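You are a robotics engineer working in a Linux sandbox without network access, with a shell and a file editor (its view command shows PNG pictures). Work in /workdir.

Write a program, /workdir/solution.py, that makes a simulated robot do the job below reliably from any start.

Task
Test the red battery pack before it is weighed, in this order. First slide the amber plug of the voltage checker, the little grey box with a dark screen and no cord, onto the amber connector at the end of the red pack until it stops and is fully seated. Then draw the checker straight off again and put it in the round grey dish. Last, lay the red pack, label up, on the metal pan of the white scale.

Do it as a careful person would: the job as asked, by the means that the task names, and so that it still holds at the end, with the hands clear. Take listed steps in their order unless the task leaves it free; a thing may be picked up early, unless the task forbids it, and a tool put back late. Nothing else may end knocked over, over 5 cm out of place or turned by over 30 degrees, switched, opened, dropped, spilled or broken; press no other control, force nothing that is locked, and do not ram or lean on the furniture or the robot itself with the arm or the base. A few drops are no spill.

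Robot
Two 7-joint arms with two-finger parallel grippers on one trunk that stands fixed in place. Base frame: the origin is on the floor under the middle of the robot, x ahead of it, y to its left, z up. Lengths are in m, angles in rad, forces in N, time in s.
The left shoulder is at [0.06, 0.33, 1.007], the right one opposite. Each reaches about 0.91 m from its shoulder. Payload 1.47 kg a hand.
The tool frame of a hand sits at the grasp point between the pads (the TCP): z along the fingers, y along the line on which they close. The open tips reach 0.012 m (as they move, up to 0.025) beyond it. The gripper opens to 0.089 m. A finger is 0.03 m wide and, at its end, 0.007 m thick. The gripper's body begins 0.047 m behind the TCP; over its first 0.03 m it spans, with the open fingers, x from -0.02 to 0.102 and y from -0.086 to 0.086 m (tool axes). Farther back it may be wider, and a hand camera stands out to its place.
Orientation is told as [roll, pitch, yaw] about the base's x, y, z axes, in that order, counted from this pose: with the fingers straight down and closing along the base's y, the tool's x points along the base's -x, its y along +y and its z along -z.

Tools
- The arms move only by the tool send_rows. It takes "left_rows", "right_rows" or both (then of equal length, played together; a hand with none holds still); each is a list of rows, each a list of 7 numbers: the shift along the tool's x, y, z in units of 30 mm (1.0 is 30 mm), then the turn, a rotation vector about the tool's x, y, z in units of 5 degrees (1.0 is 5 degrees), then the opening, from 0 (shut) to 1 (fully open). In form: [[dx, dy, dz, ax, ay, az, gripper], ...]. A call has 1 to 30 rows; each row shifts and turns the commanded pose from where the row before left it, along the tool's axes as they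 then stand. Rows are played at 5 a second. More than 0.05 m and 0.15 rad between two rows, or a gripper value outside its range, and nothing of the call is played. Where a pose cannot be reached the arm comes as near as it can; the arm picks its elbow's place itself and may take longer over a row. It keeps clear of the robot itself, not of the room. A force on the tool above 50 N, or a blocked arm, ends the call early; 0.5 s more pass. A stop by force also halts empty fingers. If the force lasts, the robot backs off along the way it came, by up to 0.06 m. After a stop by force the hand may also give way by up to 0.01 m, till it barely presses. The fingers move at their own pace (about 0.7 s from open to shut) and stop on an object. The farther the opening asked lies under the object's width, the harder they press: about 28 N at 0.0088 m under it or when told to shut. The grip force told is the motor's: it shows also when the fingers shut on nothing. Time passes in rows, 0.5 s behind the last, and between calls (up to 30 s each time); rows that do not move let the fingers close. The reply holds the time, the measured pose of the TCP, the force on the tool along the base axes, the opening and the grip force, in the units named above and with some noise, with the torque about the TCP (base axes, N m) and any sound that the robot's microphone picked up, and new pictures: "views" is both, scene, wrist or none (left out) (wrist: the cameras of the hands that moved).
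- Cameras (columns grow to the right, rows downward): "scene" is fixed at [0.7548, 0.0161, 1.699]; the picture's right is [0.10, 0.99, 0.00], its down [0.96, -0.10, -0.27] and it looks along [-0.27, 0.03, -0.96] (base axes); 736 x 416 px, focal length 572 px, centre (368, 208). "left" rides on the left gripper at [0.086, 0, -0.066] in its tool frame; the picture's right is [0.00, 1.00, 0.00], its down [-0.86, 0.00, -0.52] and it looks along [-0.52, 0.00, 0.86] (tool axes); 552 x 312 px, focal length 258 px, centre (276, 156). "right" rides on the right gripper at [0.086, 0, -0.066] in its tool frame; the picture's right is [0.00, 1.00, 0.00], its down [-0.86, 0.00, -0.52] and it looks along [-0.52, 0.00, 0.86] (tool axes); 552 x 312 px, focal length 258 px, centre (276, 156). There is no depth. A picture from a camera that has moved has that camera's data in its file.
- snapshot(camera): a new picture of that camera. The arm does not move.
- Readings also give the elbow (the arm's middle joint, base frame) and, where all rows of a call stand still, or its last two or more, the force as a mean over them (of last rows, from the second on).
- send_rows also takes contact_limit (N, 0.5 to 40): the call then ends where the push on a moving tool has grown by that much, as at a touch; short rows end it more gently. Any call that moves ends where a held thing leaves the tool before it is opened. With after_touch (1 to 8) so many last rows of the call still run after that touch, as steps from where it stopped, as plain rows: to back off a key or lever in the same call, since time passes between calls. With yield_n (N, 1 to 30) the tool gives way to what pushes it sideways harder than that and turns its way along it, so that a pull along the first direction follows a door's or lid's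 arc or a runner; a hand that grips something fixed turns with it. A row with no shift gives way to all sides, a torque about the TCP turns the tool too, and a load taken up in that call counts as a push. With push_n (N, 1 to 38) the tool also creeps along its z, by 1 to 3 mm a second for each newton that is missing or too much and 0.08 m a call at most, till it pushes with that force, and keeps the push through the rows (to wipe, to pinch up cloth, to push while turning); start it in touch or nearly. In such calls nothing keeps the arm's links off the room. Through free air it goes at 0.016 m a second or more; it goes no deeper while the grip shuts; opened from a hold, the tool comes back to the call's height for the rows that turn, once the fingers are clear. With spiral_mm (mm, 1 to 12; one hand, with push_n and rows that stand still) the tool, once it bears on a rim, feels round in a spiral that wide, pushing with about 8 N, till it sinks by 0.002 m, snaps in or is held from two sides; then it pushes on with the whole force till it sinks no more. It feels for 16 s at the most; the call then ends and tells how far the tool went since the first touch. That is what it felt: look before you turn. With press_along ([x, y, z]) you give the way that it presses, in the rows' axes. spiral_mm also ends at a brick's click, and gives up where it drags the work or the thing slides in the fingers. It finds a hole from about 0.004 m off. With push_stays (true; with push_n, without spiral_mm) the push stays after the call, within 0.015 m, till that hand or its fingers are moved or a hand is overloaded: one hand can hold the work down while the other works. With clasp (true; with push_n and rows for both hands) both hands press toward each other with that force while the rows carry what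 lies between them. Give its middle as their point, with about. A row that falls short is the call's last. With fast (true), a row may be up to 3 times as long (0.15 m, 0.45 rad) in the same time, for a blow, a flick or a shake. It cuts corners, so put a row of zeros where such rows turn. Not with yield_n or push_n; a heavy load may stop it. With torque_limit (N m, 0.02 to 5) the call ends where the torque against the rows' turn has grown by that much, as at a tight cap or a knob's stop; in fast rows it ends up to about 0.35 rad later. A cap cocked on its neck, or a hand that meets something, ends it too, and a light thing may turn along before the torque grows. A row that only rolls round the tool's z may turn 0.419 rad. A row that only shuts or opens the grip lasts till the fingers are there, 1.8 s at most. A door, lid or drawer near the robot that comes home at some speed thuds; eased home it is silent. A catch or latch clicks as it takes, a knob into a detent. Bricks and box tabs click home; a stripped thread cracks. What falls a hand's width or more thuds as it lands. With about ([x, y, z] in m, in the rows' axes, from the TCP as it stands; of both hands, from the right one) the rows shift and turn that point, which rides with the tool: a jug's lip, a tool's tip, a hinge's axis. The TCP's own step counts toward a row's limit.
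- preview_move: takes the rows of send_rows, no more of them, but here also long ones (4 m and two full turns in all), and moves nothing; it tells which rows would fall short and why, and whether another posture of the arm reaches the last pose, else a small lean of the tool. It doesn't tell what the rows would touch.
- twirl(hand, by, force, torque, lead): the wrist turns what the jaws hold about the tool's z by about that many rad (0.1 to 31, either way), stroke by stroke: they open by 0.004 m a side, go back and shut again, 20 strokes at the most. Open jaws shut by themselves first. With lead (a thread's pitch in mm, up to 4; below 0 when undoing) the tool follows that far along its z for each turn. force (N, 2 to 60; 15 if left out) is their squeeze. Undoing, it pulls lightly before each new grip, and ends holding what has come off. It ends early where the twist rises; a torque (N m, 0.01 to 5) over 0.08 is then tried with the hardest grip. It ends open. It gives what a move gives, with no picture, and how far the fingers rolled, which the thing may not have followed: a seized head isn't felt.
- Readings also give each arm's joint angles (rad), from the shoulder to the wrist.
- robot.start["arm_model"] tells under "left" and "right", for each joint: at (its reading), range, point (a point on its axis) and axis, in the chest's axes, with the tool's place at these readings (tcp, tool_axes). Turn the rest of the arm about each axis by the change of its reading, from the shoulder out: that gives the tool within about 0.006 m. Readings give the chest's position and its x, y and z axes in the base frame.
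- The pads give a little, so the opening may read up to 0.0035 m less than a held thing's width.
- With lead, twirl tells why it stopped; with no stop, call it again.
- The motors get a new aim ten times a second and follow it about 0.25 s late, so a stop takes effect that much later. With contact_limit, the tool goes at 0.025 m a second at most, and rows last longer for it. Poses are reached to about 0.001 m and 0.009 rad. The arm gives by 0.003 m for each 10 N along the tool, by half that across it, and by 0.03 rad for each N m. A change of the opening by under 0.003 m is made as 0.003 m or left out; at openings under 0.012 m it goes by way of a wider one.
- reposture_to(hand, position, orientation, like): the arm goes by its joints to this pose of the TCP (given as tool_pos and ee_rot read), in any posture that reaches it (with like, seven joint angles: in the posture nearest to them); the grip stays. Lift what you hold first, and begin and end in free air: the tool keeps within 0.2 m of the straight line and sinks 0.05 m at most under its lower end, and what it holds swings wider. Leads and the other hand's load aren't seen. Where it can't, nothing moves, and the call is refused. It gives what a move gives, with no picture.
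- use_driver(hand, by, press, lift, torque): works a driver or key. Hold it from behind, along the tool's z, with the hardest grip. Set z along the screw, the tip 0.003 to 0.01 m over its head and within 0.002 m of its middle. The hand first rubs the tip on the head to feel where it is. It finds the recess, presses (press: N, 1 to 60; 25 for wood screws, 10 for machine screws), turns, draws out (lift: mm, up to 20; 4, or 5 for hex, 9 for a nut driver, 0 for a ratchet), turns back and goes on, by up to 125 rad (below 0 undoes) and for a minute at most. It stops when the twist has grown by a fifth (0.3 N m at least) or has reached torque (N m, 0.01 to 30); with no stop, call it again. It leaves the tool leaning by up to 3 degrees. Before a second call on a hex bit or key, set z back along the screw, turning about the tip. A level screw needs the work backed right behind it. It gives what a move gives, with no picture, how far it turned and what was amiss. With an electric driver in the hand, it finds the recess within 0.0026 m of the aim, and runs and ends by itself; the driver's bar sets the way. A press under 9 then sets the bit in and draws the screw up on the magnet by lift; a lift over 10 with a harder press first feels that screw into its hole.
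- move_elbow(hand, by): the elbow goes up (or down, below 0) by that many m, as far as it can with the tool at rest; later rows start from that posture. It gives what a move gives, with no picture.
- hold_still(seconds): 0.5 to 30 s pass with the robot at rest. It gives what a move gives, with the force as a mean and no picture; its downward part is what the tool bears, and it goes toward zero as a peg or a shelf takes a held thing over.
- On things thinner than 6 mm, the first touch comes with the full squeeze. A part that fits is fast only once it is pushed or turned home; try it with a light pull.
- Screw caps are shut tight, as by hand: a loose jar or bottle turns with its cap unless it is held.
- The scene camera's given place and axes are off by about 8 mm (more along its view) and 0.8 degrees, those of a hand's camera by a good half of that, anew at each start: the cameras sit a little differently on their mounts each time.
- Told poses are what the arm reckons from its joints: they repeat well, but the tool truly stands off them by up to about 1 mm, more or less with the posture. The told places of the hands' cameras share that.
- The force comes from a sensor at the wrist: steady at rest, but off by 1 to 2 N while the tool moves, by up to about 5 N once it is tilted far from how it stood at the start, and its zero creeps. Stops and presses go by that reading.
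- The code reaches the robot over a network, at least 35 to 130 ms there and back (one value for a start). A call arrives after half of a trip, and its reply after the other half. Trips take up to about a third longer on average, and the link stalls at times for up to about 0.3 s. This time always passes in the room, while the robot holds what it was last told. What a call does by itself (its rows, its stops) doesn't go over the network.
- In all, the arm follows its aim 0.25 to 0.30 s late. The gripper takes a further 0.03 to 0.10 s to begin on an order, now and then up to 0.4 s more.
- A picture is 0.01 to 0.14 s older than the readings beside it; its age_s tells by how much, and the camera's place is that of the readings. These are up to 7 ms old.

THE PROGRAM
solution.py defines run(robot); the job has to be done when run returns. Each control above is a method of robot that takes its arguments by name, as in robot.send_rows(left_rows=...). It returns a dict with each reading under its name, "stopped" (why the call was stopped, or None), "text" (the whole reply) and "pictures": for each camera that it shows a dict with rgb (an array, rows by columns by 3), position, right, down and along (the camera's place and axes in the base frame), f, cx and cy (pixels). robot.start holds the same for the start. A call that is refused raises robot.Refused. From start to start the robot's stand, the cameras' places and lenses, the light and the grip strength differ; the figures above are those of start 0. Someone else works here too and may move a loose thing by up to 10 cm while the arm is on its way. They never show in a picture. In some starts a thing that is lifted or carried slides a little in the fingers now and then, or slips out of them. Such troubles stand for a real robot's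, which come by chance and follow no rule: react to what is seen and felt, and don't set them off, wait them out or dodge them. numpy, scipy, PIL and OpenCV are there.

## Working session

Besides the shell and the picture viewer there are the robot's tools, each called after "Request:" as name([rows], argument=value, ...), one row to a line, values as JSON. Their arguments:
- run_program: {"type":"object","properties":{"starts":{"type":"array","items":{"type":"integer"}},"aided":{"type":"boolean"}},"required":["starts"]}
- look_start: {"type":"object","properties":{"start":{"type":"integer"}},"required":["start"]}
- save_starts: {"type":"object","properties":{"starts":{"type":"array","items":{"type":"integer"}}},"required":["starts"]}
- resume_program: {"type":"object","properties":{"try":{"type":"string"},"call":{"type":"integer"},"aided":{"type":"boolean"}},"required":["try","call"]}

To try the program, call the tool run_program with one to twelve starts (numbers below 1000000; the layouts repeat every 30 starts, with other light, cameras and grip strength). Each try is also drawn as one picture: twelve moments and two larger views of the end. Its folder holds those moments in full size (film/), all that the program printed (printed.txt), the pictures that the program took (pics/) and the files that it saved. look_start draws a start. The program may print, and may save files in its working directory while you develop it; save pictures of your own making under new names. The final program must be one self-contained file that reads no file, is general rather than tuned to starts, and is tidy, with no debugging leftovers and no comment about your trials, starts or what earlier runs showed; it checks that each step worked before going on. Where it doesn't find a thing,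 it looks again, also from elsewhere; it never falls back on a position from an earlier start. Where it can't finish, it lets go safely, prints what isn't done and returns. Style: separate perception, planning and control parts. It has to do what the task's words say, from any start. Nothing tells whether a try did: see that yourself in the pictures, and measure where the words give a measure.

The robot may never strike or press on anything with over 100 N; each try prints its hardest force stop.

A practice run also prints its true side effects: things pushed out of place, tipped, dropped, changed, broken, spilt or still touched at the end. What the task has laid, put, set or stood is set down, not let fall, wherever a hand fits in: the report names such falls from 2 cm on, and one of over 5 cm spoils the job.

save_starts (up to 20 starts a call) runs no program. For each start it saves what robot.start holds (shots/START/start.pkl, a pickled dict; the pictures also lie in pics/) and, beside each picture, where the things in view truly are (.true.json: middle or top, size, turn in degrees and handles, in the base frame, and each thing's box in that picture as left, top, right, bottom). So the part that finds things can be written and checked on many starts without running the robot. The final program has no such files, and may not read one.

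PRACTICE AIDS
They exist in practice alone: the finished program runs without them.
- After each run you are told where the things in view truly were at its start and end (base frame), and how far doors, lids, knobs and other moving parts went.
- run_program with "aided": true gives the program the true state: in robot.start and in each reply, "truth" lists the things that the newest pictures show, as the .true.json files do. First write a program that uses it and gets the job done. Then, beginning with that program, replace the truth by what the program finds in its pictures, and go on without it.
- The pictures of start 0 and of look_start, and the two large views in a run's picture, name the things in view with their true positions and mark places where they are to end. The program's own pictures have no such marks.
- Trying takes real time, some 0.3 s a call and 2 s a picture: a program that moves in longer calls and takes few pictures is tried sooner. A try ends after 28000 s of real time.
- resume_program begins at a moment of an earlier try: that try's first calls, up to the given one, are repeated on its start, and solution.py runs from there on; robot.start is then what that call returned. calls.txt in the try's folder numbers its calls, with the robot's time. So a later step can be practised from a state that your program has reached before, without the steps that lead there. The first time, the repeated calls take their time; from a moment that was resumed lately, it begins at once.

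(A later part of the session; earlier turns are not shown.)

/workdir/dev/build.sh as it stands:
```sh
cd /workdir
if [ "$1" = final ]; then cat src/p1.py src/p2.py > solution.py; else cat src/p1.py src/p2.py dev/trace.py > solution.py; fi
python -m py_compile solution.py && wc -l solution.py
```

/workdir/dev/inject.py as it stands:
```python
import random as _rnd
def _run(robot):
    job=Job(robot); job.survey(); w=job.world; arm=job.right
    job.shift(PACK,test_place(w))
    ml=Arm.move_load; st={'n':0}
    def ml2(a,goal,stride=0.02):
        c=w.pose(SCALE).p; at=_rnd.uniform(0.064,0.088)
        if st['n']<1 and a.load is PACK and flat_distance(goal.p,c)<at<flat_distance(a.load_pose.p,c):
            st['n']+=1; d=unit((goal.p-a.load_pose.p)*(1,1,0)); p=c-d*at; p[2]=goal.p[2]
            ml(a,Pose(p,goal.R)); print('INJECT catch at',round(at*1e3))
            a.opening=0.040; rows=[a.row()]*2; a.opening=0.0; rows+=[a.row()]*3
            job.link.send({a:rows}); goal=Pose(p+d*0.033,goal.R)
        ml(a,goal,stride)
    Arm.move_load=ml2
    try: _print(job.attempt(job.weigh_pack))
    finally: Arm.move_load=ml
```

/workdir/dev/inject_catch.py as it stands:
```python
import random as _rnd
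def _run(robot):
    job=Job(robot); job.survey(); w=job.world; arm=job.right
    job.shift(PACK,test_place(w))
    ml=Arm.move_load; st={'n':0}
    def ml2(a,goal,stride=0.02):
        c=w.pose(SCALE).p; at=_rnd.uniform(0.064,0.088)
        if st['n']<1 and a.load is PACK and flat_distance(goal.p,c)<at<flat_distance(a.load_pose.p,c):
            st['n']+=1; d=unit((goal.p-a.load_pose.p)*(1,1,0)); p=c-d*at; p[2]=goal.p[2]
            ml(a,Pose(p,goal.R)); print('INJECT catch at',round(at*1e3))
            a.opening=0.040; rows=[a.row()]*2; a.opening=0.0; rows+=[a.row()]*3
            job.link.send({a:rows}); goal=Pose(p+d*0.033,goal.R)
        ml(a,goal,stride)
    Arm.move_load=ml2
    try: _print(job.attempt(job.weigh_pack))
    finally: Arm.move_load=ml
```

```bash
cd /workdir && sed -n '431,$p' src/p2.py
```

```text
        parted = self.span + 0.008
        for _ in range(40):
            self.close_by(-self.STEP)
            if self.span > parted:
                for _ in range(2):
                    self.close_by(-0.003)
                return True
            if self.force < -35.0:
                break
        return False

    def ease(self):
        for _ in range(12):
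            if abs(self.force) < 2.0:
                return
            self.close_by(np.clip(-0.0004 * self.force, -0.003, 0.003))


# =============================================================================
# The job
# =============================================================================

class Job:
    """The right hand deals with the pack and the scale, the left with the checker and the dish."""

    ATTEMPTS = 10

    def __init__(self, robot):
        self.link = Link(robot)
        self.left, self.right = Arm(self.link, "left"), Arm(self.link, "right")
        self.arm_for = {PACK: self.right, SCALE: self.right, CHECKER: self.left, DISH: self.left}
        self.world = World(robot, (self.left, self.right))
        self.squeeze = None    # set while the hands hold pack and checker together

    # ---- Looking ------------------------------------------------------------

    def look_from_above(self, shape, point):
        arm, world = self.arm_for[shape], self.world
        lookout = camera_lookout(point, world.bench)
        if not arm.can_reach([lookout]):
            return False
        arm.move(lookout)
        picture = world.snapshot(arm.side)
        return (world.calibrate(arm, picture)
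                and world.spot(world.view(arm, shape, picture), shape, point))

    def locate(self, shape, hint):
        """Finds a thing with the empty hand's camera: at the hint, else wherever it may be."""
        if hint is not None and self.look_from_above(shape, hint):
            return
        if self.left.load or self.right.load:
            raise Setback(f"the {shape.name} is not where it was")
        arm = self.arm_for[shape]
        arm.park(self.world.bench)
        points = [*self.world.glimpse([shape]).values(), *lookout_points(arm.side)]
        if not any(self.look_from_above(shape, point) for point in points):
            raise Setback(f"the {shape.name} is not to be seen")

    def survey(self):
        world = self.world
        for arm in (self.right, self.left):
            arm.park(world.bench)
        hints = {shape: pose.p for shape, pose in world.places.items()}
        hints.update(world.glimpse(THINGS))
        for holder, block in ((SCALE, PACK), (DISH, CHECKER)):
            for shape in (holder, block):
                self.locate(shape, hints.get(shape))
            self.arm_for[block].park(world.bench)

    # ---- Taking up and setting down -----------------------------------------

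    def choose_grip(self, shape, goal):
        """A grip with which the arm reaches both the block and the goal, with some to spare."""
        arm, pose = self.arm_for[shape], self.world.pose(shape)
        for margin, grip in itertools.product((0.02, 0.004), carrying_grips(pose)):
            grasp, spare = grasp_pose(self.world, shape, grip), (margin, 0.0, -0.005)
            if arm.can_reach([grasp.shifted(HOVER * pose.R[:, 2]), grasp.shifted(spare),
                              (goal @ pose.inverse() @ grasp).shifted(spare)]):
                return grip
        raise Setback(f"the {shape.name} is out of reach")

    def hover_over(self, shape, grip):
        """Brings the open hand over the block; False if that turns out to lie elsewhere."""
        arm, world = self.arm_for[shape], self.world
        aimed = world.pose(shape)
        arm.move(grasp_pose(world, shape, grip).shifted(HOVER * aimed.R[:, 2]))
        if not world.find_again(world.view(arm, shape), shape):
            self.locate(shape, aimed.p)
            return False
        return world.pose(shape).is_near(aimed, 0.006, 5)

    def drag_clear(self, shape, grasp):
        """Slides a block under the shut fingertips, away from what is in the fingers' way."""
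        arm, world = self.arm_for[shape], self.world
        if not world.lies_flat(shape):
            raise Setback(f"there is no room to grip the {shape.name}")
        shift = way_out(world, shape, grasp)
        arm.set_opening(0.0)
        if arm.lower(HOVER - shape.height / 2):
            arm.move(arm.pose.shifted(shift), 0.004, push_n=5)
            world.places[shape] = world.pose(shape).shifted(shift)
        arm.withdraw()

    def try_pick(self, shape, grip):
        """Grips the block where it is thought to lie; False if that has to be tried afresh."""
        arm, world = self.arm_for[shape], self.world
        if not self.hover_over(shape, grip):
            return False
        grasp = grasp_pose(world, shape, grip)
        if finger_room(world, shape, grasp) < 0.004:
            self.drag_clear(shape, grasp)
            return False

        arm.set_opening(shape.width + 2 * FINGER_PLAY)
        arm.move(grasp.shifted(HOVER * world.pose(shape).R[:, 2]))
        touched = arm.move(grasp, 0.004, contact_limit=4)
        if touched and arm.pose.p[2] < grasp.p[2] + 0.004:
            arm.rise(2 * TIP_CLEARANCE)
        elif touched or not world.confirm(world.view(arm, shape), shape):
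            arm.withdraw()
            return False

        arm.set_opening(0.0)
        if abs(arm.width - shape.width) > 0.003:
            arm.set_opening(min(FULL_OPENING, max(arm.width, shape.width) + 2 * FINGER_PLAY))
            arm.withdraw()
            return False
        arm.grasp, arm.sag = squared_by_fingers(arm.pose.inverse() @ world.pose(shape)), 0.0
        arm.load = shape
        world.note_grasp(arm)
        return True

    def pick(self, shape, goal_for):
        """Takes the block up with a grip that also suits its goal."""
        if not any(self.try_pick(shape, self.choose_grip(shape, goal_for())) for _ in range(7)):
            raise Setback(f"the {shape.name} could not be gripped")

    def check_load(self, arm):
        if not self.world.follow_load(arm):
            raise Setback(f"the {arm.load.name} has slid too far in the fingers")

    def carry(self, shape, goal):
        """Brings the load over the goal in legs, and lifts it again where it has slid down."""
        arm, world = self.arm_for[shape], self.world
        start, height = arm.load_pose, carry_height(world, shape, goal)
        swing = tool_angles(arm.tool_pose_for(goal).R)[0] - tool_angles(arm.pose.R)[0]
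        legs = 1 + int(flat_distance(start.p, goal.p) / LONGEST_LEG)
        for share in np.linspace(0, 1, legs + 1):
            arm.rise(height - arm.load_pose.p[2])
            x, y, _ = start.p + share * (goal.p - start.p)
            arm.move_load(Pose.level(x, y, height, start.heading + share * swing))
            self.check_load(arm)

    def set_down(self, shape, height):
        """Lowers the load till it rests; False, and back up, if that is not about at the height."""
        arm = self.arm_for[shape]
        start = arm.pose
        touched = arm.lower(arm.load_pose.p[2] - height + 0.008)
        if touched and arm.load_pose.p[2] < height + 0.012:
            self.let_go(arm)
            return True
        arm.move(start, 0.01)
        return False

    def let_go(self, arm):
        shape = arm.load
        self.world.note_below(arm)
        arm.load = None
        arm.set_opening(min(FULL_OPENING, max(arm.width, shape.width) + 0.007))
        arm.withdraw()

    def shift(self, shape, place):
        """Moves a block to a place on the bench, unless it lies about there."""
        if self.world.pose(shape).is_near(place, 0.008, 5):
            return
        self.pick(shape, lambda: place)
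        self.carry(shape, place)
        if not self.set_down(shape, place.p[2]):
            raise Setback(f"the {shape.name} did not come to rest on the bench")

    def hold_for_test(self, shape, place):
        """Grips the block from behind, as long as it still lies about at this place."""
        for _ in range(4):
            if not self.world.pose(shape).is_near(place, 0.02, 12):
                raise Setback(f"the {shape.name} does not lie where it was put")
            if self.try_pick(shape, TEST_GRIP):
                return
        raise Setback(f"the {shape.name} could not be held for the test")

    def deliver(self, shape, holder):
        """Sets the block down in the middle of the dish or the pan, and looks that it lies there."""
        arm, world = self.arm_for[shape], self.world
        if arm.load is None and not world.rests_on(shape, holder):
            self.pick(shape, lambda: centred_on(world, shape, holder))
        for _ in range(5):
            if arm.load is None:
                break
            self.carry(shape, centred_on(world, shape, holder))
            if not world.find_again(world.view(arm, holder), holder):
                raise Setback(f"the {holder.name} is not where it was")
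            goal = centred_on(world, shape, holder)
            if flat_distance(goal.p, arm.load_pose.p) < (0.0015 if holder is DISH else 0.005):
                self.set_down(shape, goal.p[2])
        if arm.load is not None:
            raise Setback(f"the {shape.name} could not be set down")
        for thing in (holder, shape):
            self.locate(thing, world.pose(holder).p)
        if not world.rests_on(shape, holder):
            raise Setback(f"the {shape.name} does not lie where it should")
        arm.park(world.bench)

    # ---- The steps of the task ----------------------------------------------

    def plug_in(self):
        world = self.world
        if world.plug_touches():
            self.draw_off()
            raise Setback("the plug may have sat on the connector only in part")
        place = test_place(world)
        self.shift(CHECKER, waiting_place(world, place))
        self.left.park(world.bench)
        self.shift(PACK, place)
        self.hold_for_test(PACK, place)
        self.hold_for_test(CHECKER, waiting_place(world, world.pose(PACK)))
        self.line_up()

        self.squeeze = Squeeze(self.link, self.left, self.right)
        self.squeeze.press()
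        lit = screen_glow(world.view(self.left, CHECKER), world.pose(CHECKER)) > 0.04
        self.squeeze.ease()
        if not (self.squeeze.snapped or lit):
            self.draw_off()
            raise Setback("the plug did not seat")

    def line_up(self):
        """Brings the plug close before the connector, as the left camera sees the two."""
        world, left = self.world, self.left
        pack = world.pose(PACK)
        left.rise(facing(pack, 0).p[2] - left.load_pose.p[2])
        for gap in (0.02, 0.012, 0.012):
            left.move_load(facing(pack, gap), 0.005)
            picture = world.snapshot("left")
            if not world.follow_load(left, picture) or left.sag:
                raise Setback("the checker slid in the fingers")
            seen = fit(world.view(left, PACK, picture), PACK, pack, SHIFTED, reach=0.003)
            if seen.score > CONVINCING:
                pack = seen.pose
        left.move_load(facing(pack, 0.005), 0.003)

    def draw_off(self):
        world = self.world
        if self.squeeze is None and world.plug_touches():
            for shape in (PACK, CHECKER):
                self.hold_for_test(shape, world.pose(shape))
            self.squeeze = Squeeze(self.link, self.left, self.right)
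        if self.squeeze is not None:
            if not self.squeeze.pull():
                raise Setback("the plug did not come off")
            self.squeeze = None
            for arm in (self.left, self.right):
                world.note_below(arm)
            for arm in (self.left, self.right):
                self.check_load(arm)
        if world.plug_touches():
            raise Setback("the plug is still on the connector")

    def stow_checker(self):
        self.deliver(CHECKER, DISH)

    def weigh_pack(self):
        self.deliver(PACK, SCALE)

    def last_look(self):
        """With the hands clear, sees from the scene camera that nothing has moved since."""
        world = self.world
        rough = world.glimpse((CHECKER, PACK))
        for shape, holder in ((CHECKER, DISH), (PACK, SCALE)):
            if shape not in rough or flat_distance(rough[shape], world.pose(holder).p) > 0.04:
                self.locate(shape, world.pose(holder).p)
                self.deliver(shape, holder)

    # ---- Recovery -----------------------------------------------------------

    def put_back(self, arm):
        """Sets the load down where it last lay or, failing that, right below the hand."""
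        shape, world = arm.load, self.world
        try:
            if flat_distance(arm.load_pose.p, world.places[shape].p) > 0.01:
                self.carry(shape, world.places[shape])
        except Setback:
            if not arm.has_load():
                raise
        arm.lower(arm.load_pose.p[2] - world.bench + 0.008)
        self.let_go(arm)

    def clear_hands(self):
        """Sets down whatever is held and lifts both hands off the bench."""
        world, arms = self.world, (self.left, self.right)
        for arm in arms:
            if arm.load and not arm.has_load():
                self.let_go(arm)
        squeeze, self.squeeze = self.squeeze, None
        if squeeze:
            squeeze.ease()
        for arm in arms:
            if arm.load and squeeze:
                self.let_go(arm)
            elif arm.load:
                self.put_back(arm)
            elif arm.pose.p[2] < world.bench + 0.1:
                arm.withdraw()

    def attempt(self, step):
        """Runs a step, and after each setback clears the hands, looks round and runs it again."""
        for number in range(self.ATTEMPTS):
            try:
                if number or not self.world.places:
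                    self.clear_hands()
                    self.survey()
                step()
                return True
            except (Setback, self.link.robot.Refused) as trouble:
                print(f"Setback: {trouble}")
        return False

    def give_up(self):
        for _ in range(3):
            try:
                self.clear_hands()
                for arm in (self.right, self.left):
                    arm.park(self.world.bench)
                return
            except (Setback, self.link.robot.Refused) as trouble:
                print(f"While letting go: {trouble}")


def run(robot):
    job = Job(robot)
    steps = [("seat the checker's plug on the pack's connector", job.plug_in),
             ("draw the checker off again", job.draw_off),
             ("put the checker in the dish", job.stow_checker),
             ("lay the pack on the scale's pan", job.weigh_pack),
             ("make sure that both still lie there", job.last_look)]
    for number, (_, step) in enumerate(steps):
        if not job.attempt(step):
            job.give_up()
            print("Not done: " + "; ".join(task for task, _ in steps[number:]) + ".")
            return
    print("Done: the pack is tested and on the pan, and the checker is in the dish.")
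```

```bash
cd /workdir && sed -i 's/    job.shift(PACK,test_place(w))/    job.attempt(lambda: job.shift(PACK,test_place(w)))/' dev/inject_catch.py && cp dev/inject_catch.py dev/inject.py && cat dev/inject_slip.py && cat dev/trace.py dev/hooks.py && sh dev/build.sh
```

```text
import random as _rnd
_carry=Job.carry; _done=set()
def _carry2(job,shape,goal):
    w=job.world; holder=DISH if shape is CHECKER else SCALE
    if shape in _done or flat_distance(goal.p,w.pose(holder).p)>0.02: return _carry(job,shape,goal)
    _done.add(shape); at=_rnd.uniform(0.025,0.065) if shape is CHECKER else _rnd.uniform(0.068,0.10)
    arm=job.arm_for[shape]; h=carry_height(w,shape,goal)
    arm.rise(h-arm.load_pose.p[2]); d=unit((goal.p-arm.load_pose.p)*(1,1,0)); p=w.pose(holder).p-d*at; p[2]=h
    arm.move_load(Pose(p-d*0.03,goal.R))
    rows=arm.rows_through([arm.tool_pose_for(Pose(p,goal.R))],0.015)
    arm.opening=shape.width+0.008; rows+=arm.rows_through([arm.pose.shifted(d*0.012)],0.006)
    print('INJECT drop',shape.name,round(at*1e3))
    job.link.send({arm:rows})
Job.carry=_carry2
_deliver=Job.deliver
def _deliver2(job,shape,holder):
    print('  deliver',shape.name,_ps(job.world.pose(shape))); return _deliver(job,shape,holder)
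Job.deliver=_deliver2


# ---- development tracing (not part of the final program) ----
import pickle as _pk, time as _tm
np.set_printoptions(precision=4, suppress=True, linewidth=200)
_LOG=[]; _VIEWS=[]; _T=open('trace.txt','w'); _S={'t':0,'truth':{}}
def _say(*a): print(f"{_S['t']:6.1f}",*a,file=_T,flush=True)
def _ps(p):
    if p is None: return 'None'
    a=Rotation.from_matrix(p.R).as_euler('ZYX',degrees=True); return f"({p.p[0]*1e3:.1f} {p.p[1]*1e3:.1f} {p.p[2]*1e3:.1f} h{a[0]:.1f} p{a[1]:.1f} r{a[2]:.1f})"
_N={'red battery pack':(PACK,.0055),'voltage checker':(CHECKER,.005),'grey parts dish':(DISH,0),'bench scale':(SCALE,-.024)}
def _err(shape,p):
    for n,(sh,o) in _N.items():
        if sh is shape and n in _S['truth'] and p is not None:
            t=_S['truth'][n]; d=p.place((o,0,0))-(*t['centre'][:2],t['foot_top_z'][0]); return f"err {np.round(d*1e3,1)} tilt{t['tilt']} yaw{t['yaw']}"
    return ''
class _Proxy:
    def __init__(s,r): s._r=r; s.start=r.start; s.Refused=r.Refused
    def __getattr__(s,n):
        def f(**k):
            try: r=getattr(s._r,n)(**k)
            except s._r.Refused as e: _say('REFUSED',n,e); raise
            _LOG.append((n,k,{a:b for a,b in r.items() if a not in('text','truth')} if n!='preview_move' else {'text':r['text']}))
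            if 't' in r: _S['t']=r['t']
            if n=='snapshot':
                _S['truth']={e['name']:e for e in r.get('truth') or [] if e['name'] in _N}; _LOG[-1][2]['truth']=_S['truth']
            if n=='preview_move' and 'fall short' in r['text']: _say('  preview',r['text'][:170])
            if r.get('stopped') or r.get('heard'): _say('  #',len(_LOG),n,'stopped:',(r.get('stopped') or '')[:150],'heard:',r.get('heard'))
            return r
        return f
def _wrap(cls,name,after=None):
    f=getattr(cls,name)
    def g(self,*a,**k):
        if not after: _say('#',len(_LOG),name,*[getattr(x,'name',None) or getattr(x,'side',None) or (_ps(x) if isinstance(x,Pose) else '' if callable(x) else x) for x in a])
        r=f(self,*a,**k)
        if after: after(self,r,*a)
        return r
    setattr(cls,name,g)
_fit=fit; _last=[]
def fit(view,shape,pose,spread,reach=0.005):
    r=_fit(view,shape,pose,spread,reach); _last.append((view,shape,pose,r)); return r
def _report(tag,best=False):
    if not _last: _say('   ',tag,'no fits'); return
    v,sh,p0,r=max(_last,key=lambda x:x[3].merit) if best else _last[-1]
    n=len(_last); _last.clear(); shot=max(i for i,e in enumerate(_LOG) if e[0]=='snapshot')
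    d=p0.inverse()@r.pose
    _VIEWS.append(dict(tag=tag,shape=sh.name,shot=shot,camera=(v.camera.p,v.camera.R),boxes=[(b.pose.p,b.pose.R,b.size) for b in v.obstacles],start=(p0.p,p0.R),pose=(r.pose.p,r.pose.R),score=r.score,shown=r.shown))
    _say(f'    v{len(_VIEWS)-1}',tag,sh.name,f'n{n} s{r.score:.2f} sh{r.shown:.2f}',_ps(r.pose),'d',_ps(d),_err(sh,r.pose))
for _n in('survey','locate','try_pick','drag_clear','carry','set_down','shift','hold_for_test','put_back','last_look','deliver','plug_in','line_up','draw_off','clear_hands','give_up'): _wrap(Job,_n)
_run=run
exec(open("/workdir/dev/hooks.py").read())
_print=print
def print(*a,**k):
    _print(*a,**k)
    if 'file' not in k: _say('PRINT',*a)
def run(robot):
    try: _run(_Proxy(robot))
    finally:
        _say('END'); _pk.dump(dict(start=dict(robot.start),log=_LOG,views=_VIEWS),open('log.pkl','wb'))
_wrap(World,'confirm',lambda s,r,*a:_report(f'confirm {r}'))
_wrap(World,'follow_load',lambda s,r,arm,*a:_report(f'follow sag{arm.sag*1e3:.1f}',True))
_wrap(World,'spot',lambda s,r,*a:_report(f'spot {r}',True) if _last else 0)
_wrap(World,'calibrate',lambda s,r,*a:_report(f'calib {r}') if _last else 0)
_wrap(World,'glimpse',lambda s,r,*a:(_last.clear(),_say('    glimpse',{k.name:v[:2] for k,v in r.items()})))
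_wrap(Arm,'move_load',lambda s,r,*a:_report('lineup') if _last else 0)
_wrap(Squeeze,'close_by',lambda s,r,d:_say(f'      sq {d*1e3:.1f} F{s.force:.1f} span {s.span*1e3:.1f}',s.left.force,s.right.force))
_wrap(World,'note_grasp',lambda s,r,*a:_report('grasp'))
_glow=screen_glow
def screen_glow(*a):
    g=_glow(*a); _say('    glow',round(g,3)); return g
import os as _os
if _os.path.exists('/workdir/dev/inject.py'): exec(open('/workdir/dev/inject.py').read())
1317 solution.py
```

Request:
run_program(starts=[0,1,2,3,4,5], aided=true)

```text
start 0: the program ran to its end; ended at 143 s after 118 calls; force stops 0; side effects: none; picture: runs/025_start0/film.png
truly, at the start (base frame, m): red battery pack middle [0.711, 0.0, 0.76], turned -90.0 degrees; voltage checker middle [0.621, 0.17, 0.756], turned -90.0 degrees; grey parts dish middle [0.59, 0.27, 0.76], turned -90.0 degrees; scale pan top [0.664, -0.21, 0.78], turned -90.0 degrees; scale power button middle [0.572, -0.165, 0.772], slid to -0.0 (shut 0.0, open 0.002); tare button middle [0.572, -0.255, 0.772], slid to -0.0 (shut 0.0, open 0.002); bench scale middle [0.64, -0.21, 0.761], turned -90.0 degrees; scale pan middle [0.664, -0.21, 0.778], slid to 0.0001 (shut -0.001, open 0.004)
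truly, at the end (base frame, m): red battery pack middle [0.67, -0.233, 0.791], turned 180.0 degrees; voltage checker middle [0.621, 0.17, 0.756], turned -90.0 degrees; grey parts dish middle [0.59, 0.27, 0.76], turned -90.0 degrees; scale pan top [0.669, -0.234, 0.78], turned -90.0 degrees; tare button middle [0.577, -0.278, 0.772], slid to -0.0 (shut 0.0, open 0.002); scale power button middle [0.577, -0.188, 0.772], slid to -0.0 (shut 0.0, open 0.002); bench scale middle [0.645, -0.234, 0.761], turned -90.0 degrees; scale pan middle [0.669, -0.234, 0.778], slid to 0.0003 (shut -0.001, open 0.004)
truly, parts that move: scale power button slides from 0 (shut) to 2 (open) mm: -0 at the start, -0 to -0 on the way, -0 at the end; tare button slides from 0 (shut) to 2 (open) mm: -0 at the start, -0 to -0 on the way, -0 at the end; scale pan slides from -1 (shut) to 4 (open) mm: 0.1 at the start, 0.1 to 1.7 on the way, 0.3 at the end; pliers handle turns from 0 (shut) to 35 (open) degrees: -0 at the start, -0 to -0 on the way, -0 at the end
INJECT catch at 79
Setback: the red pack has slid too far in the fingers
True

start 1: the program ran to its end; ended at 251 s after 192 calls; force stops 0; side effects: none; picture: runs/025_start1/film.png
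truly, at the start (base frame, m): red battery pack middle [0.711, -0.1, 0.76], turned -90.0 degrees; voltage checker middle [0.621, 0.07, 0.756], turned -90.0 degrees; grey parts dish middle [0.59, 0.17, 0.76], turned -90.0 degrees; scale pan top [0.664, -0.31, 0.78], turned -90.0 degrees; scale power button middle [0.572, -0.265, 0.772], slid to -0.0 (shut 0.0, open 0.002); tare button middle [0.572, -0.355, 0.772], slid to -0.0 (shut 0.0, open 0.002); bench scale middle [0.64, -0.31, 0.761], turned -90.0 degrees; scale pan middle [0.664, -0.31, 0.778], slid to 0.0001 (shut -0.001, open 0.004)
truly, at the end (base frame, m): red battery pack middle [0.659, -0.333, 0.791], turned 168.0 degrees; voltage checker middle [0.621, 0.07, 0.756], turned -90.0 degrees; grey parts dish middle [0.59, 0.17, 0.76], turned -90.0 degrees; scale pan top [0.659, -0.333, 0.78], turned -94.0 degrees; tare button middle [0.564, -0.371, 0.772], slid to -0.0 (shut 0.0, open 0.002); scale power button middle [0.57, -0.282, 0.772], slid to -0.0 (shut 0.0, open 0.002); bench scale middle [0.635, -0.331, 0.761], turned -94.0 degrees; scale pan middle [0.659, -0.333, 0.778], slid to 0.0003 (shut -0.001, open 0.004)
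truly, parts that move: scale power button slides from 0 (shut) to 2 (open) mm: -0 at the start, -0 to -0 on the way, -0 at the end; tare button slides from 0 (shut) to 2 (open) mm: -0 at the start, -0 to -0 on the way, -0 at the end; scale pan slides from -1 (shut) to 4 (open) mm: 0.1 at the start, 0.1 to 1.3 on the way, 0.3 at the end; pliers handle turns from 0 (shut) to 35 (open) degrees: -0 at the start, -0 to -0 on the way, -0 at the end
Setback: the red pack has slid too far in the fingers
Setback: the red pack slipped out of the fingers
INJECT catch at 84
Setback: the red pack has slid too far in the fingers
True

start 2: the program ran to its end; ended at 139 s after 118 calls; force stops 0; side effects: none; picture: runs/025_start2/film.png
truly, at the start (base frame, m): red battery pack middle [0.711, -0.05, 0.76], turned -90.0 degrees; voltage checker middle [0.621, 0.12, 0.756], turned -90.0 degrees; grey parts dish middle [0.59, 0.22, 0.76], turned -90.0 degrees; scale pan top [0.664, -0.26, 0.78], turned -90.0 degrees; scale power button middle [0.572, -0.215, 0.772], slid to -0.0 (shut 0.0, open 0.002); tare button middle [0.572, -0.305, 0.772], slid to -0.0 (shut 0.0, open 0.002); bench scale middle [0.64, -0.26, 0.761], turned -90.0 degrees; scale pan middle [0.664, -0.26, 0.778], slid to 0.0001 (shut -0.001, open 0.004)
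truly, at the end (base frame, m): red battery pack middle [0.665, -0.261, 0.791], turned -178.0 degrees; voltage checker middle [0.621, 0.12, 0.756], turned -90.0 degrees; grey parts dish middle [0.59, 0.22, 0.76], turned -90.0 degrees; scale pan top [0.664, -0.26, 0.78], turned -90.0 degrees; tare button middle [0.572, -0.305, 0.772], slid to -0.0 (shut 0.0, open 0.002); scale power button middle [0.572, -0.215, 0.772], slid to -0.0 (shut 0.0, open 0.002); bench scale middle [0.64, -0.26, 0.761], turned -90.0 degrees; scale pan middle [0.664, -0.26, 0.778], slid to 0.0003 (shut -0.001, open 0.004)
truly, parts that move: scale power button slides from 0 (shut) to 2 (open) mm: -0 at the start, -0 to -0 on the way, -0 at the end; tare button slides from 0 (shut) to 2 (open) mm: -0 at the start, -0 to -0 on the way, -0 at the end; scale pan slides from -1 (shut) to 4 (open) mm: 0.1 at the start, 0.1 to 0.4 on the way, 0.3 at the end; motor bell turns from 0 (shut) to 360 (open) degrees: 0 at the start, 0 to 0 on the way, 0 at the end; pliers handle turns from 0 (shut) to 35 (open) degrees: -0 at the start, -0 to -0 on the way, -0 at the end
INJECT catch at 80
Setback: the red pack slipped out of the fingers
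True

start 3: the program ran to its end; ended at 145 s after 117 calls; force stops 0; side effects: none; picture: runs/025_start3/film.png
truly, at the start (base frame, m): red battery pack middle [0.711, 0.0, 0.76], turned -90.0 degrees; voltage checker middle [0.621, 0.17, 0.756], turned -90.0 degrees; grey parts dish middle [0.59, 0.27, 0.76], turned -90.0 degrees; scale pan top [0.664, -0.21, 0.78], turned -90.0 degrees; scale power button middle [0.572, -0.165, 0.772], slid to -0.0 (shut 0.0, open 0.002); tare button middle [0.572, -0.255, 0.772], slid to -0.0 (shut 0.0, open 0.002); bench scale middle [0.64, -0.21, 0.761], turned -90.0 degrees; scale pan middle [0.664, -0.21, 0.778], slid to 0.0001 (shut -0.001, open 0.004)
truly, at the end (base frame, m): red battery pack middle [0.67, -0.237, 0.791], turned -178.0 degrees; voltage checker middle [0.621, 0.17, 0.756], turned -90.0 degrees; grey parts dish middle [0.59, 0.27, 0.76], turned -90.0 degrees; scale pan top [0.67, -0.236, 0.78], turned -90.0 degrees; tare button middle [0.577, -0.281, 0.772], slid to -0.0 (shut 0.0, open 0.002); scale power button middle [0.578, -0.191, 0.772], slid to -0.0 (shut 0.0, open 0.002); bench scale middle [0.646, -0.236, 0.761], turned -90.0 degrees; scale pan middle [0.67, -0.236, 0.778], slid to 0.0003 (shut -0.001, open 0.004)
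truly, parts that move: scale power button slides from 0 (shut) to 2 (open) mm: -0 at the start, -0 to -0 on the way, -0 at the end; tare button slides from 0 (shut) to 2 (open) mm: -0 at the start, -0 to -0 on the way, -0 at the end; scale pan slides from -1 (shut) to 4 (open) mm: 0.1 at the start, 0.1 to 1.2 on the way, 0.3 at the end; motor bell turns from 0 (shut) to 360 (open) degrees: 0 at the start, 0 to 0 on the way, 0 at the end; pliers handle turns from 0 (shut) to 35 (open) degrees: -0 at the start, -0 to -0 on the way, -0 at the end
INJECT catch at 77
Setback: the red pack has slid too far in the fingers
True

start 4: the program ran to its end; ended at 185 s after 154 calls; force stops 0; side effects: none; picture: runs/025_start4/film.png
truly, at the start (base frame, m): red battery pack middle [0.711, -0.1, 0.76], turned -90.0 degrees; voltage checker middle [0.621, 0.07, 0.756], turned -90.0 degrees; grey parts dish middle [0.59, 0.17, 0.76], turned -90.0 degrees; scale pan top [0.664, -0.31, 0.78], turned -90.0 degrees; scale power button middle [0.572, -0.265, 0.772], slid to -0.0 (shut 0.0, open 0.002); tare button middle [0.572, -0.355, 0.772], slid to -0.0 (shut 0.0, open 0.002); bench scale middle [0.64, -0.31, 0.761], turned -90.0 degrees; scale pan middle [0.664, -0.31, 0.778], slid to 0.0001 (shut -0.001, open 0.004)
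truly, at the end (base frame, m): red battery pack middle [0.67, -0.343, 0.791], turned 180.0 degrees; voltage checker middle [0.621, 0.07, 0.756], turned -90.0 degrees; grey parts dish middle [0.59, 0.17, 0.76], turned -90.0 degrees; scale pan top [0.67, -0.341, 0.78], turned -90.0 degrees; tare button middle [0.578, -0.385, 0.772], slid to -0.0 (shut 0.0, open 0.002); scale power button middle [0.579, -0.295, 0.772], slid to -0.0 (shut 0.0, open 0.002); bench scale middle [0.646, -0.341, 0.761], turned -90.0 degrees; scale pan middle [0.67, -0.341, 0.778], slid to 0.0003 (shut -0.001, open 0.004)
truly, parts that move: scale power button slides from 0 (shut) to 2 (open) mm: -0 at the start, -0 to -0 on the way, -0 at the end; tare button slides from 0 (shut) to 2 (open) mm: -0 at the start, -0 to -0 on the way, -0 at the end; scale pan slides from -1 (shut) to 4 (open) mm: 0.1 at the start, 0.1 to 0.7 on the way, 0.3 at the end; motor bell turns from 0 (shut) to 360 (open) degrees: 0 at the start, 0 to 0 on the way, 0 at the end; pliers handle turns from 0 (shut) to 35 (open) degrees: -0 at the start, -0 to -0 on the way, -0 at the end
Setback: the red pack slipped out of the fingers
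INJECT catch at 81
Setback: the red pack has slid too far in the fingers
True

start 5: the program ran to its end; ended at 148 s after 118 calls; force stops 0; side effects: none; picture: runs/025_start5/film.png
truly, at the start (base frame, m): red battery pack middle [0.711, -0.05, 0.76], turned -90.0 degrees; voltage checker middle [0.621, 0.12, 0.756], turned -90.0 degrees; grey parts dish middle [0.59, 0.22, 0.76], turned -90.0 degrees; scale pan top [0.664, -0.26, 0.78], turned -90.0 degrees; scale power button middle [0.572, -0.215, 0.772], slid to -0.0 (shut 0.0, open 0.002); tare button middle [0.572, -0.305, 0.772], slid to -0.0 (shut 0.0, open 0.002); bench scale middle [0.64, -0.26, 0.761], turned -90.0 degrees; scale pan middle [0.664, -0.26, 0.778], slid to 0.0001 (shut -0.001, open 0.004)
truly, at the end (base frame, m): red battery pack middle [0.665, -0.259, 0.791], turned -178.0 degrees; voltage checker middle [0.621, 0.12, 0.756], turned -90.0 degrees; grey parts dish middle [0.59, 0.22, 0.76], turned -90.0 degrees; scale pan top [0.664, -0.26, 0.78], turned -90.0 degrees; tare button middle [0.572, -0.305, 0.772], slid to -0.0 (shut 0.0, open 0.002); scale power button middle [0.572, -0.215, 0.772], slid to -0.0 (shut 0.0, open 0.002); bench scale middle [0.64, -0.26, 0.761], turned -90.0 degrees; scale pan middle [0.664, -0.26, 0.778], slid to 0.0003 (shut -0.001, open 0.004)
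truly, parts that move: scale power button slides from 0 (shut) to 2 (open) mm: -0 at the start, -0 to -0 on the way, -0 at the end; tare button slides from 0 (shut) to 2 (open) mm: -0 at the start, -0 to -0 on the way, -0 at the end; scale pan slides from -1 (shut) to 4 (open) mm: 0.1 at the start, 0.1 to 0.4 on the way, 0.3 at the end; motor bell turns from 0 (shut) to 360 (open) degrees: 0 at the start, 0 to 0 on the way, 0 at the end; motor bell turns from 0 (shut) to 360 (open) degrees: 0 at the start, 0 to 0 on the way, 0 at the end; motor bell turns from 0 (shut) to 360 (open) degrees: 0 at the start, 0 to 0 on the way, 0 at the end; pliers handle turns from 0 (shut) to 35 (open) degrees: -0 at the start, -0 to -0 on the way, -0 at the end
INJECT catch at 81
Setback: the red pack slipped out of the fingers
True
```

```bash
cd /workdir && cp dev/inject_slip.py dev/inject.py && sh dev/build.sh && cat dev/digest.py
```

```text
1317 solution.py
import sys,re,os
for run in sys.argv[1:]:
    L=open(os.path.join(run,'trace.txt')).read().splitlines()
    sc={}
    for l in L:
        m=re.search(r'v\d+ (confirm True|calib True|grasp|follow|lineup)\S* ?\S* ?(red pack|checker|dish|scale|fingers) n\d+ s([\d.]+) sh([\d.]+)',l)
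        if m: sc.setdefault(m[1][:4]+':'+m[2][:4],[]).append(float(m[3])*min(1,.5+float(m[4])))
    sq=[(float(m[1]),float(m[2]),i) for i,l in enumerate(L) if (m:=re.search(r'sq \S+ F(\S+) span (\S+)',l))]
    snap=[i for i,l in enumerate(L) if 'heard: snap' in l or "snap" in l and 'heard' in l]
    sags=sorted({m[1] for l in L if (m:=re.search(r'sag(\S+)',l))}-{'0.0'})
    at=[next((f for f,s,i in sq if i>k),None) for k in snap]
    print(os.path.basename(run.rstrip('/')),' '.join(f'{k}{min(v):.2f}' for k,v in sorted(sc.items())),'| snapF',at,'Fmax',max((f for f,_,_ in sq),default=0),'Fmin',min((f for f,_,_ in sq),default=0),'span',min((s for _,s,_ in sq),default=0),[l.split()[-1] for l in L if ' glow ' in l],'sags',sags,'false',sum('False' in l for l in L))
```

Request:
run_program(starts=[6,7,8,9,10,11], aided=true)

```text
start 6: the program ran to its end; ended at 370 s after 327 calls; force stops 0; side effects: none; picture: runs/026_start6/film.png
truly, at the start (base frame, m): red battery pack middle [0.711, 0.0, 0.76], turned -90.0 degrees; voltage checker middle [0.621, 0.17, 0.756], turned -90.0 degrees; grey parts dish middle [0.59, 0.27, 0.76], turned -90.0 degrees; scale pan top [0.664, -0.21, 0.78], turned -90.0 degrees; scale power button middle [0.572, -0.165, 0.772], slid to -0.0 (shut 0.0, open 0.002); tare button middle [0.572, -0.255, 0.772], slid to -0.0 (shut 0.0, open 0.002); bench scale middle [0.64, -0.21, 0.761], turned -90.0 degrees; scale pan middle [0.664, -0.21, 0.778], slid to 0.0001 (shut -0.001, open 0.004)
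truly, at the end (base frame, m): red battery pack middle [0.663, -0.211, 0.791], turned -155.0 degrees; voltage checker middle [0.591, 0.268, 0.758], turned -176.0 degrees; grey parts dish middle [0.59, 0.27, 0.76], turned -90.0 degrees; scale pan top [0.664, -0.21, 0.78], turned -90.0 degrees; tare button middle [0.572, -0.255, 0.772], slid to -0.0 (shut 0.0, open 0.002); scale power button middle [0.572, -0.165, 0.772], slid to -0.0 (shut 0.0, open 0.002); bench scale middle [0.64, -0.21, 0.761], turned -90.0 degrees; scale pan middle [0.664, -0.21, 0.778], slid to 0.0003 (shut -0.001, open 0.004)
truly, parts that move: scale power button slides from 0 (shut) to 2 (open) mm: -0 at the start, -0 to -0 on the way, -0 at the end; tare button slides from 0 (shut) to 2 (open) mm: -0 at the start, -0 to -0 on the way, -0 at the end; scale pan slides from -1 (shut) to 4 (open) mm: 0.1 at the start, 0.1 to 0.4 on the way, 0.3 at the end; motor bell turns from 0 (shut) to 360 (open) degrees: 0 at the start, 0 to 0 on the way, 0 at the end; motor bell turns from 0 (shut) to 360 (open) degrees: 0 at the start, 0 to 0 on the way, 0 at the end; motor bell turns from 0 (shut) to 360 (open) degrees: 0 at the start, 0 to 0 on the way, 0 at the end; pliers handle turns from 0 (shut) to 35 (open) degrees: -0 at the start, -0 to -0 on the way, -0 at the end
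Setback: the red pack has slid too far in the fingers
  deliver checker (606.7 47.6 753.8 h-89.6 p-0.2 r0.3)
INJECT drop checker 53
Setback: the checker slipped out of the fingers
  deliver checker (595.6 196.1 749.5 h-85.6 p0.0 r0.0)
  deliver red pack (608.7 -63.2 749.5 h90.6 p-0.0 r-0.0)
Setback: the red pack slipped out of the fingers
  deliver red pack (596.9 -60.8 749.5 h110.6 p-0.0 r0.0)
Setback: the red pack slipped out of the fingers
  deliver red pack (618.6 -84.2 749.5 h115.1 p-0.0 r0.0)
Done: the pack is tested and on the pan, and the checker is in the dish.

start 7: the program ran to its end; ended at 269 s after 218 calls; force stops 0; side effects: none; picture: runs/026_start7/film.png
truly, at the start (base frame, m): red battery pack middle [0.711, -0.1, 0.76], turned -90.0 degrees; voltage checker middle [0.621, 0.07, 0.756], turned -90.0 degrees; grey parts dish middle [0.59, 0.17, 0.76], turned -90.0 degrees; scale pan top [0.664, -0.31, 0.78], turned -90.0 degrees; scale power button middle [0.572, -0.265, 0.772], slid to -0.0 (shut 0.0, open 0.002); tare button middle [0.572, -0.355, 0.772], slid to -0.0 (shut 0.0, open 0.002); bench scale middle [0.64, -0.31, 0.761], turned -90.0 degrees; scale pan middle [0.664, -0.31, 0.778], slid to 0.0001 (shut -0.001, open 0.004)
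truly, at the end (base frame, m): red battery pack middle [0.664, -0.309, 0.791], turned -175.0 degrees; voltage checker middle [0.591, 0.167, 0.758], turned 162.0 degrees; grey parts dish middle [0.59, 0.17, 0.76], turned -90.0 degrees; scale pan top [0.664, -0.31, 0.78], turned -90.0 degrees; tare button middle [0.572, -0.355, 0.772], slid to -0.0 (shut 0.0, open 0.002); scale power button middle [0.572, -0.265, 0.772], slid to -0.0 (shut 0.0, open 0.002); bench scale middle [0.64, -0.31, 0.761], turned -90.0 degrees; scale pan middle [0.664, -0.31, 0.778], slid to 0.0003 (shut -0.001, open 0.004)
truly, parts that move: scale power button slides from 0 (shut) to 2 (open) mm: -0 at the start, -0 to -0 on the way, -0 at the end; tare button slides from 0 (shut) to 2 (open) mm: -0 at the start, -0 to -0 on the way, -0 at the end; scale pan slides from -1 (shut) to 4 (open) mm: 0.1 at the start, 0.1 to 0.3 on the way, 0.3 at the end; pliers handle turns from 0 (shut) to 35 (open) degrees: -0 at the start, -0 to -0 on the way, -0 at the end
  deliver checker (611.8 26.7 754.0 h-91.0 p-0.2 r0.1)
INJECT drop checker 27
Setback: the checker slipped out of the fingers
  deliver checker (593.7 172.0 752.2 h-108.2 p-0.0 r-0.0)
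  deliver red pack (610.7 -77.5 750.2 h89.1 p0.0 r-0.0)
INJECT drop red pack 81
Setback: the red pack slipped out of the fingers
  deliver red pack (653.0 -202.4 750.2 h96.3 p0.0 r-0.0)
Done: the pack is tested and on the pan, and the checker is in the dish.

start 8: the program ran to its end; ended at 278 s after 250 calls; force stops 0; side effects: none; picture: runs/026_start8/film.png
truly, at the start (base frame, m): red battery pack middle [0.711, -0.05, 0.76], turned -90.0 degrees; voltage checker middle [0.621, 0.12, 0.756], turned -90.0 degrees; grey parts dish middle [0.59, 0.22, 0.76], turned -90.0 degrees; scale pan top [0.664, -0.26, 0.78], turned -90.0 degrees; scale power button middle [0.572, -0.215, 0.772], slid to -0.0 (shut 0.0, open 0.002); tare button middle [0.572, -0.305, 0.772], slid to -0.0 (shut 0.0, open 0.002); bench scale middle [0.64, -0.26, 0.761], turned -90.0 degrees; scale pan middle [0.664, -0.26, 0.778], slid to 0.0001 (shut -0.001, open 0.004)
truly, at the end (base frame, m): red battery pack middle [0.665, -0.26, 0.791], turned -172.0 degrees; voltage checker middle [0.589, 0.219, 0.758], turned 175.0 degrees; grey parts dish middle [0.59, 0.22, 0.76], turned -90.0 degrees; scale pan top [0.664, -0.26, 0.78], turned -90.0 degrees; tare button middle [0.572, -0.305, 0.772], slid to -0.0 (shut 0.0, open 0.002); scale power button middle [0.572, -0.215, 0.772], slid to -0.0 (shut 0.0, open 0.002); bench scale middle [0.64, -0.26, 0.761], turned -90.0 degrees; scale pan middle [0.664, -0.26, 0.778], slid to 0.0003 (shut -0.001, open 0.004)
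truly, parts that move: scale power button slides from 0 (shut) to 2 (open) mm: -0 at the start, -0 to -0 on the way, -0 at the end; tare button slides from 0 (shut) to 2 (open) mm: -0 at the start, -0 to -0 on the way, -0 at the end; scale pan slides from -1 (shut) to 4 (open) mm: 0.1 at the start, 0.1 to 0.5 on the way, 0.3 at the end; pliers handle turns from 0 (shut) to 35 (open) degrees: -0 at the start, -0 to -0 on the way, -0 at the end
  deliver checker (608.9 43.7 754.1 h-90.2 p-0.1 r-0.4)
INJECT drop checker 51
Setback: the checker slipped out of the fingers
  deliver checker (603.1 141.5 750.1 h-94.9 p-0.0 r0.0)
  deliver red pack (611.3 -60.0 750.1 h90.2 p0.0 r-0.0)
INJECT drop red pack 72
Setback: the red pack slipped out of the fingers
  deliver red pack (647.1 -163.9 763.3 h98.0 p25.7 r0.1)
Done: the pack is tested and on the pan, and the checker is in the dish.

start 9: the program ran to its end; ended at 368 s after 304 calls; force stops 0; side effects: none; picture: runs/026_start9/film.png
truly, at the start (base frame, m): red battery pack middle [0.711, -0.1, 0.76], turned -90.0 degrees; voltage checker middle [0.621, 0.07, 0.756], turned -90.0 degrees; grey parts dish middle [0.59, 0.17, 0.76], turned -90.0 degrees; scale pan top [0.664, -0.31, 0.78], turned -90.0 degrees; scale power button middle [0.572, -0.265, 0.772], slid to -0.0 (shut 0.0, open 0.002); tare button middle [0.572, -0.355, 0.772], slid to -0.0 (shut 0.0, open 0.002); bench scale middle [0.64, -0.31, 0.761], turned -90.0 degrees; scale pan middle [0.664, -0.31, 0.778], slid to 0.0001 (shut -0.001, open 0.004)
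truly, at the end (base frame, m): red battery pack middle [0.664, -0.311, 0.791], turned 180.0 degrees; voltage checker middle [0.59, 0.168, 0.758], turned 173.0 degrees; grey parts dish middle [0.59, 0.17, 0.76], turned -90.0 degrees; scale pan top [0.664, -0.31, 0.78], turned -90.0 degrees; tare button middle [0.572, -0.355, 0.772], slid to -0.0 (shut 0.0, open 0.002); scale power button middle [0.572, -0.265, 0.772], slid to -0.0 (shut 0.0, open 0.002); bench scale middle [0.64, -0.31, 0.761], turned -90.0 degrees; scale pan middle [0.664, -0.31, 0.778], slid to 0.0003 (shut -0.001, open 0.004)
truly, parts that move: scale power button slides from 0 (shut) to 2 (open) mm: -0 at the start, -0 to -0 on the way, -0 at the end; tare button slides from 0 (shut) to 2 (open) mm: -0 at the start, -0 to -0 on the way, -0 at the end; scale pan slides from -1 (shut) to 4 (open) mm: 0.1 at the start, 0.1 to 0.5 on the way, 0.3 at the end; motor bell turns from 0 (shut) to 360 (open) degrees: 0 at the start, 0 to 0 on the way, 0 at the end; motor bell turns from 0 (shut) to 360 (open) degrees: 0 at the start, 0 to 0 on the way, 0 at the end; motor bell turns from 0 (shut) to 360 (open) degrees: 0 at the start, 0 to 0 on the way, 0 at the end; pliers handle turns from 0 (shut) to 35 (open) degrees: -0 at the start, -0 to -0 on the way, -0 at the end
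Setback: the checker slid in the fingers
  deliver checker (609.9 24.8 753.9 h-89.9 p-0.1 r0.1)
INJECT drop checker 64
Setback: the checker slipped out of the fingers
  deliver checker (606.6 93.1 749.6 h-97.6 p-0.0 r-0.0)
  deliver red pack (612.7 -78.7 749.6 h91.1 p-0.0 r-0.0)
INJECT drop red pack 69
Setback: the red pack slipped out of the fingers
  deliver red pack (650.0 -220.3 765.1 h89.7 p27.1 r-1.1)
Done: the pack is tested and on the pan, and the checker is in the dish.

start 10: the program ran to its end; ended at 283 s after 244 calls; force stops 0; side effects: none; picture: runs/026_start10/film.png
truly, at the start (base frame, m): red battery pack middle [0.711, -0.05, 0.76], turned -90.0 degrees; voltage checker middle [0.621, 0.12, 0.756], turned -90.0 degrees; grey parts dish middle [0.59, 0.22, 0.76], turned -90.0 degrees; scale pan top [0.664, -0.26, 0.78], turned -90.0 degrees; scale power button middle [0.572, -0.215, 0.772], slid to -0.0 (shut 0.0, open 0.002); tare button middle [0.572, -0.305, 0.772], slid to -0.0 (shut 0.0, open 0.002); bench scale middle [0.64, -0.26, 0.761], turned -90.0 degrees; scale pan middle [0.664, -0.26, 0.778], slid to 0.0001 (shut -0.001, open 0.004)
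truly, at the end (base frame, m): red battery pack middle [0.665, -0.26, 0.791], turned -175.0 degrees; voltage checker middle [0.59, 0.217, 0.758], turned -175.0 degrees; grey parts dish middle [0.59, 0.22, 0.76], turned -90.0 degrees; scale pan top [0.664, -0.26, 0.78], turned -90.0 degrees; tare button middle [0.572, -0.305, 0.772], slid to -0.0 (shut 0.0, open 0.002); scale power button middle [0.572, -0.215, 0.772], slid to -0.0 (shut 0.0, open 0.002); bench scale middle [0.64, -0.26, 0.761], turned -90.0 degrees; scale pan middle [0.664, -0.26, 0.778], slid to 0.0003 (shut -0.001, open 0.004); roll stick middle [0.645, 0.752, 0.816], turned to -0.0 degrees (shut -25.0, open 25.0)
truly, parts that move: scale power button slides from 0 (shut) to 2 (open) mm: -0 at the start, -0 to -0 on the way, -0 at the end; tare button slides from 0 (shut) to 2 (open) mm: -0 at the start, -0 to -0 on the way, -0 at the end; scale pan slides from -1 (shut) to 4 (open) mm: 0.1 at the start, 0.1 to 0.3 on the way, 0.3 at the end; roll stick turns from -25 (shut) to 25 (open) degrees: -0 at the start, -0 to -0 on the way, -0 at the end; motor bell turns from 0 (shut) to 360 (open) degrees: 0 at the start, 0 to 0 on the way, 0 at the end; motor bell turns from 0 (shut) to 360 (open) degrees: 0 at the start, 0 to 0 on the way, 0 at the end; motor bell turns from 0 (shut) to 360 (open) degrees: 0 at the start, 0 to 0 on the way, 0 at the end; pliers handle turns from 0 (shut) to 35 (open) degrees: -0 at the start, -0 to -0 on the way, -0 at the end
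  deliver checker (609.0 49.2 753.2 h-89.9 p-0.1 r0.0)
INJECT drop checker 45
Setback: the checker slipped out of the fingers
  deliver checker (604.0 142.3 749.6 h-84.5 p-0.0 r0.0)
  deliver red pack (610.9 -62.7 749.6 h90.7 p-0.0 r-0.0)
INJECT drop red pack 77
Setback: the red pack slipped out of the fingers
  deliver red pack (642.9 -168.8 763.1 h95.0 p26.5 r-0.6)
Done: the pack is tested and on the pan, and the checker is in the dish.

start 11: the program ran to its end; ended at 302 s after 260 calls; force stops 0; side effects: none; picture: runs/026_start11/film.png
truly, at the start (base frame, m): red battery pack middle [0.711, -0.1, 0.76], turned -90.0 degrees; voltage checker middle [0.621, 0.07, 0.756], turned -90.0 degrees; grey parts dish middle [0.59, 0.17, 0.76], turned -90.0 degrees; scale pan top [0.664, -0.31, 0.78], turned -90.0 degrees; scale power button middle [0.572, -0.265, 0.772], slid to -0.0 (shut 0.0, open 0.002); tare button middle [0.572, -0.355, 0.772], slid to -0.0 (shut 0.0, open 0.002); bench scale middle [0.64, -0.31, 0.761], turned -90.0 degrees; scale pan middle [0.664, -0.31, 0.778], slid to 0.0001 (shut -0.001, open 0.004)
truly, at the end (base frame, m): red battery pack middle [0.664, -0.309, 0.791], turned 179.0 degrees; voltage checker middle [0.597, 0.152, 0.769], turned -170.0 degrees; grey parts dish middle [0.59, 0.17, 0.76], turned -90.0 degrees; scale pan top [0.664, -0.31, 0.78], turned -90.0 degrees; tare button middle [0.572, -0.355, 0.772], slid to -0.0 (shut 0.0, open 0.002); scale power button middle [0.572, -0.265, 0.772], slid to -0.0 (shut 0.0, open 0.002); bench scale middle [0.64, -0.31, 0.761], turned -90.0 degrees; scale pan middle [0.664, -0.31, 0.778], slid to 0.0003 (shut -0.001, open 0.004)
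truly, parts that move: scale power button slides from 0 (shut) to 2 (open) mm: -0 at the start, -0 to -0 on the way, -0 at the end; tare button slides from 0 (shut) to 2 (open) mm: -0 at the start, -0 to -0 on the way, -0 at the end; scale pan slides from -1 (shut) to 4 (open) mm: 0.1 at the start, 0.1 to 0.3 on the way, 0.3 at the end; pliers handle turns from 0 (shut) to 35 (open) degrees: -0 at the start, -0 to -0 on the way, -0 at the end
Setback: the red pack slipped out of the fingers
  deliver checker (609.5 25.3 753.7 h-90.1 p-0.3 r-0.5)
INJECT drop checker 28
Setback: the checker slipped out of the fingers
  deliver checker (595.3 153.6 761.3 h-80.3 p-20.0 r-1.6)
  deliver red pack (609.5 -82.3 749.9 h90.0 p-0.0 r-0.0)
Setback: the red pack slipped out of the fingers
  deliver red pack (624.0 -138.2 749.9 h89.0 p-0.0 r-0.0)
Done: the pack is tested and on the pan, and the checker is in the dish.
```

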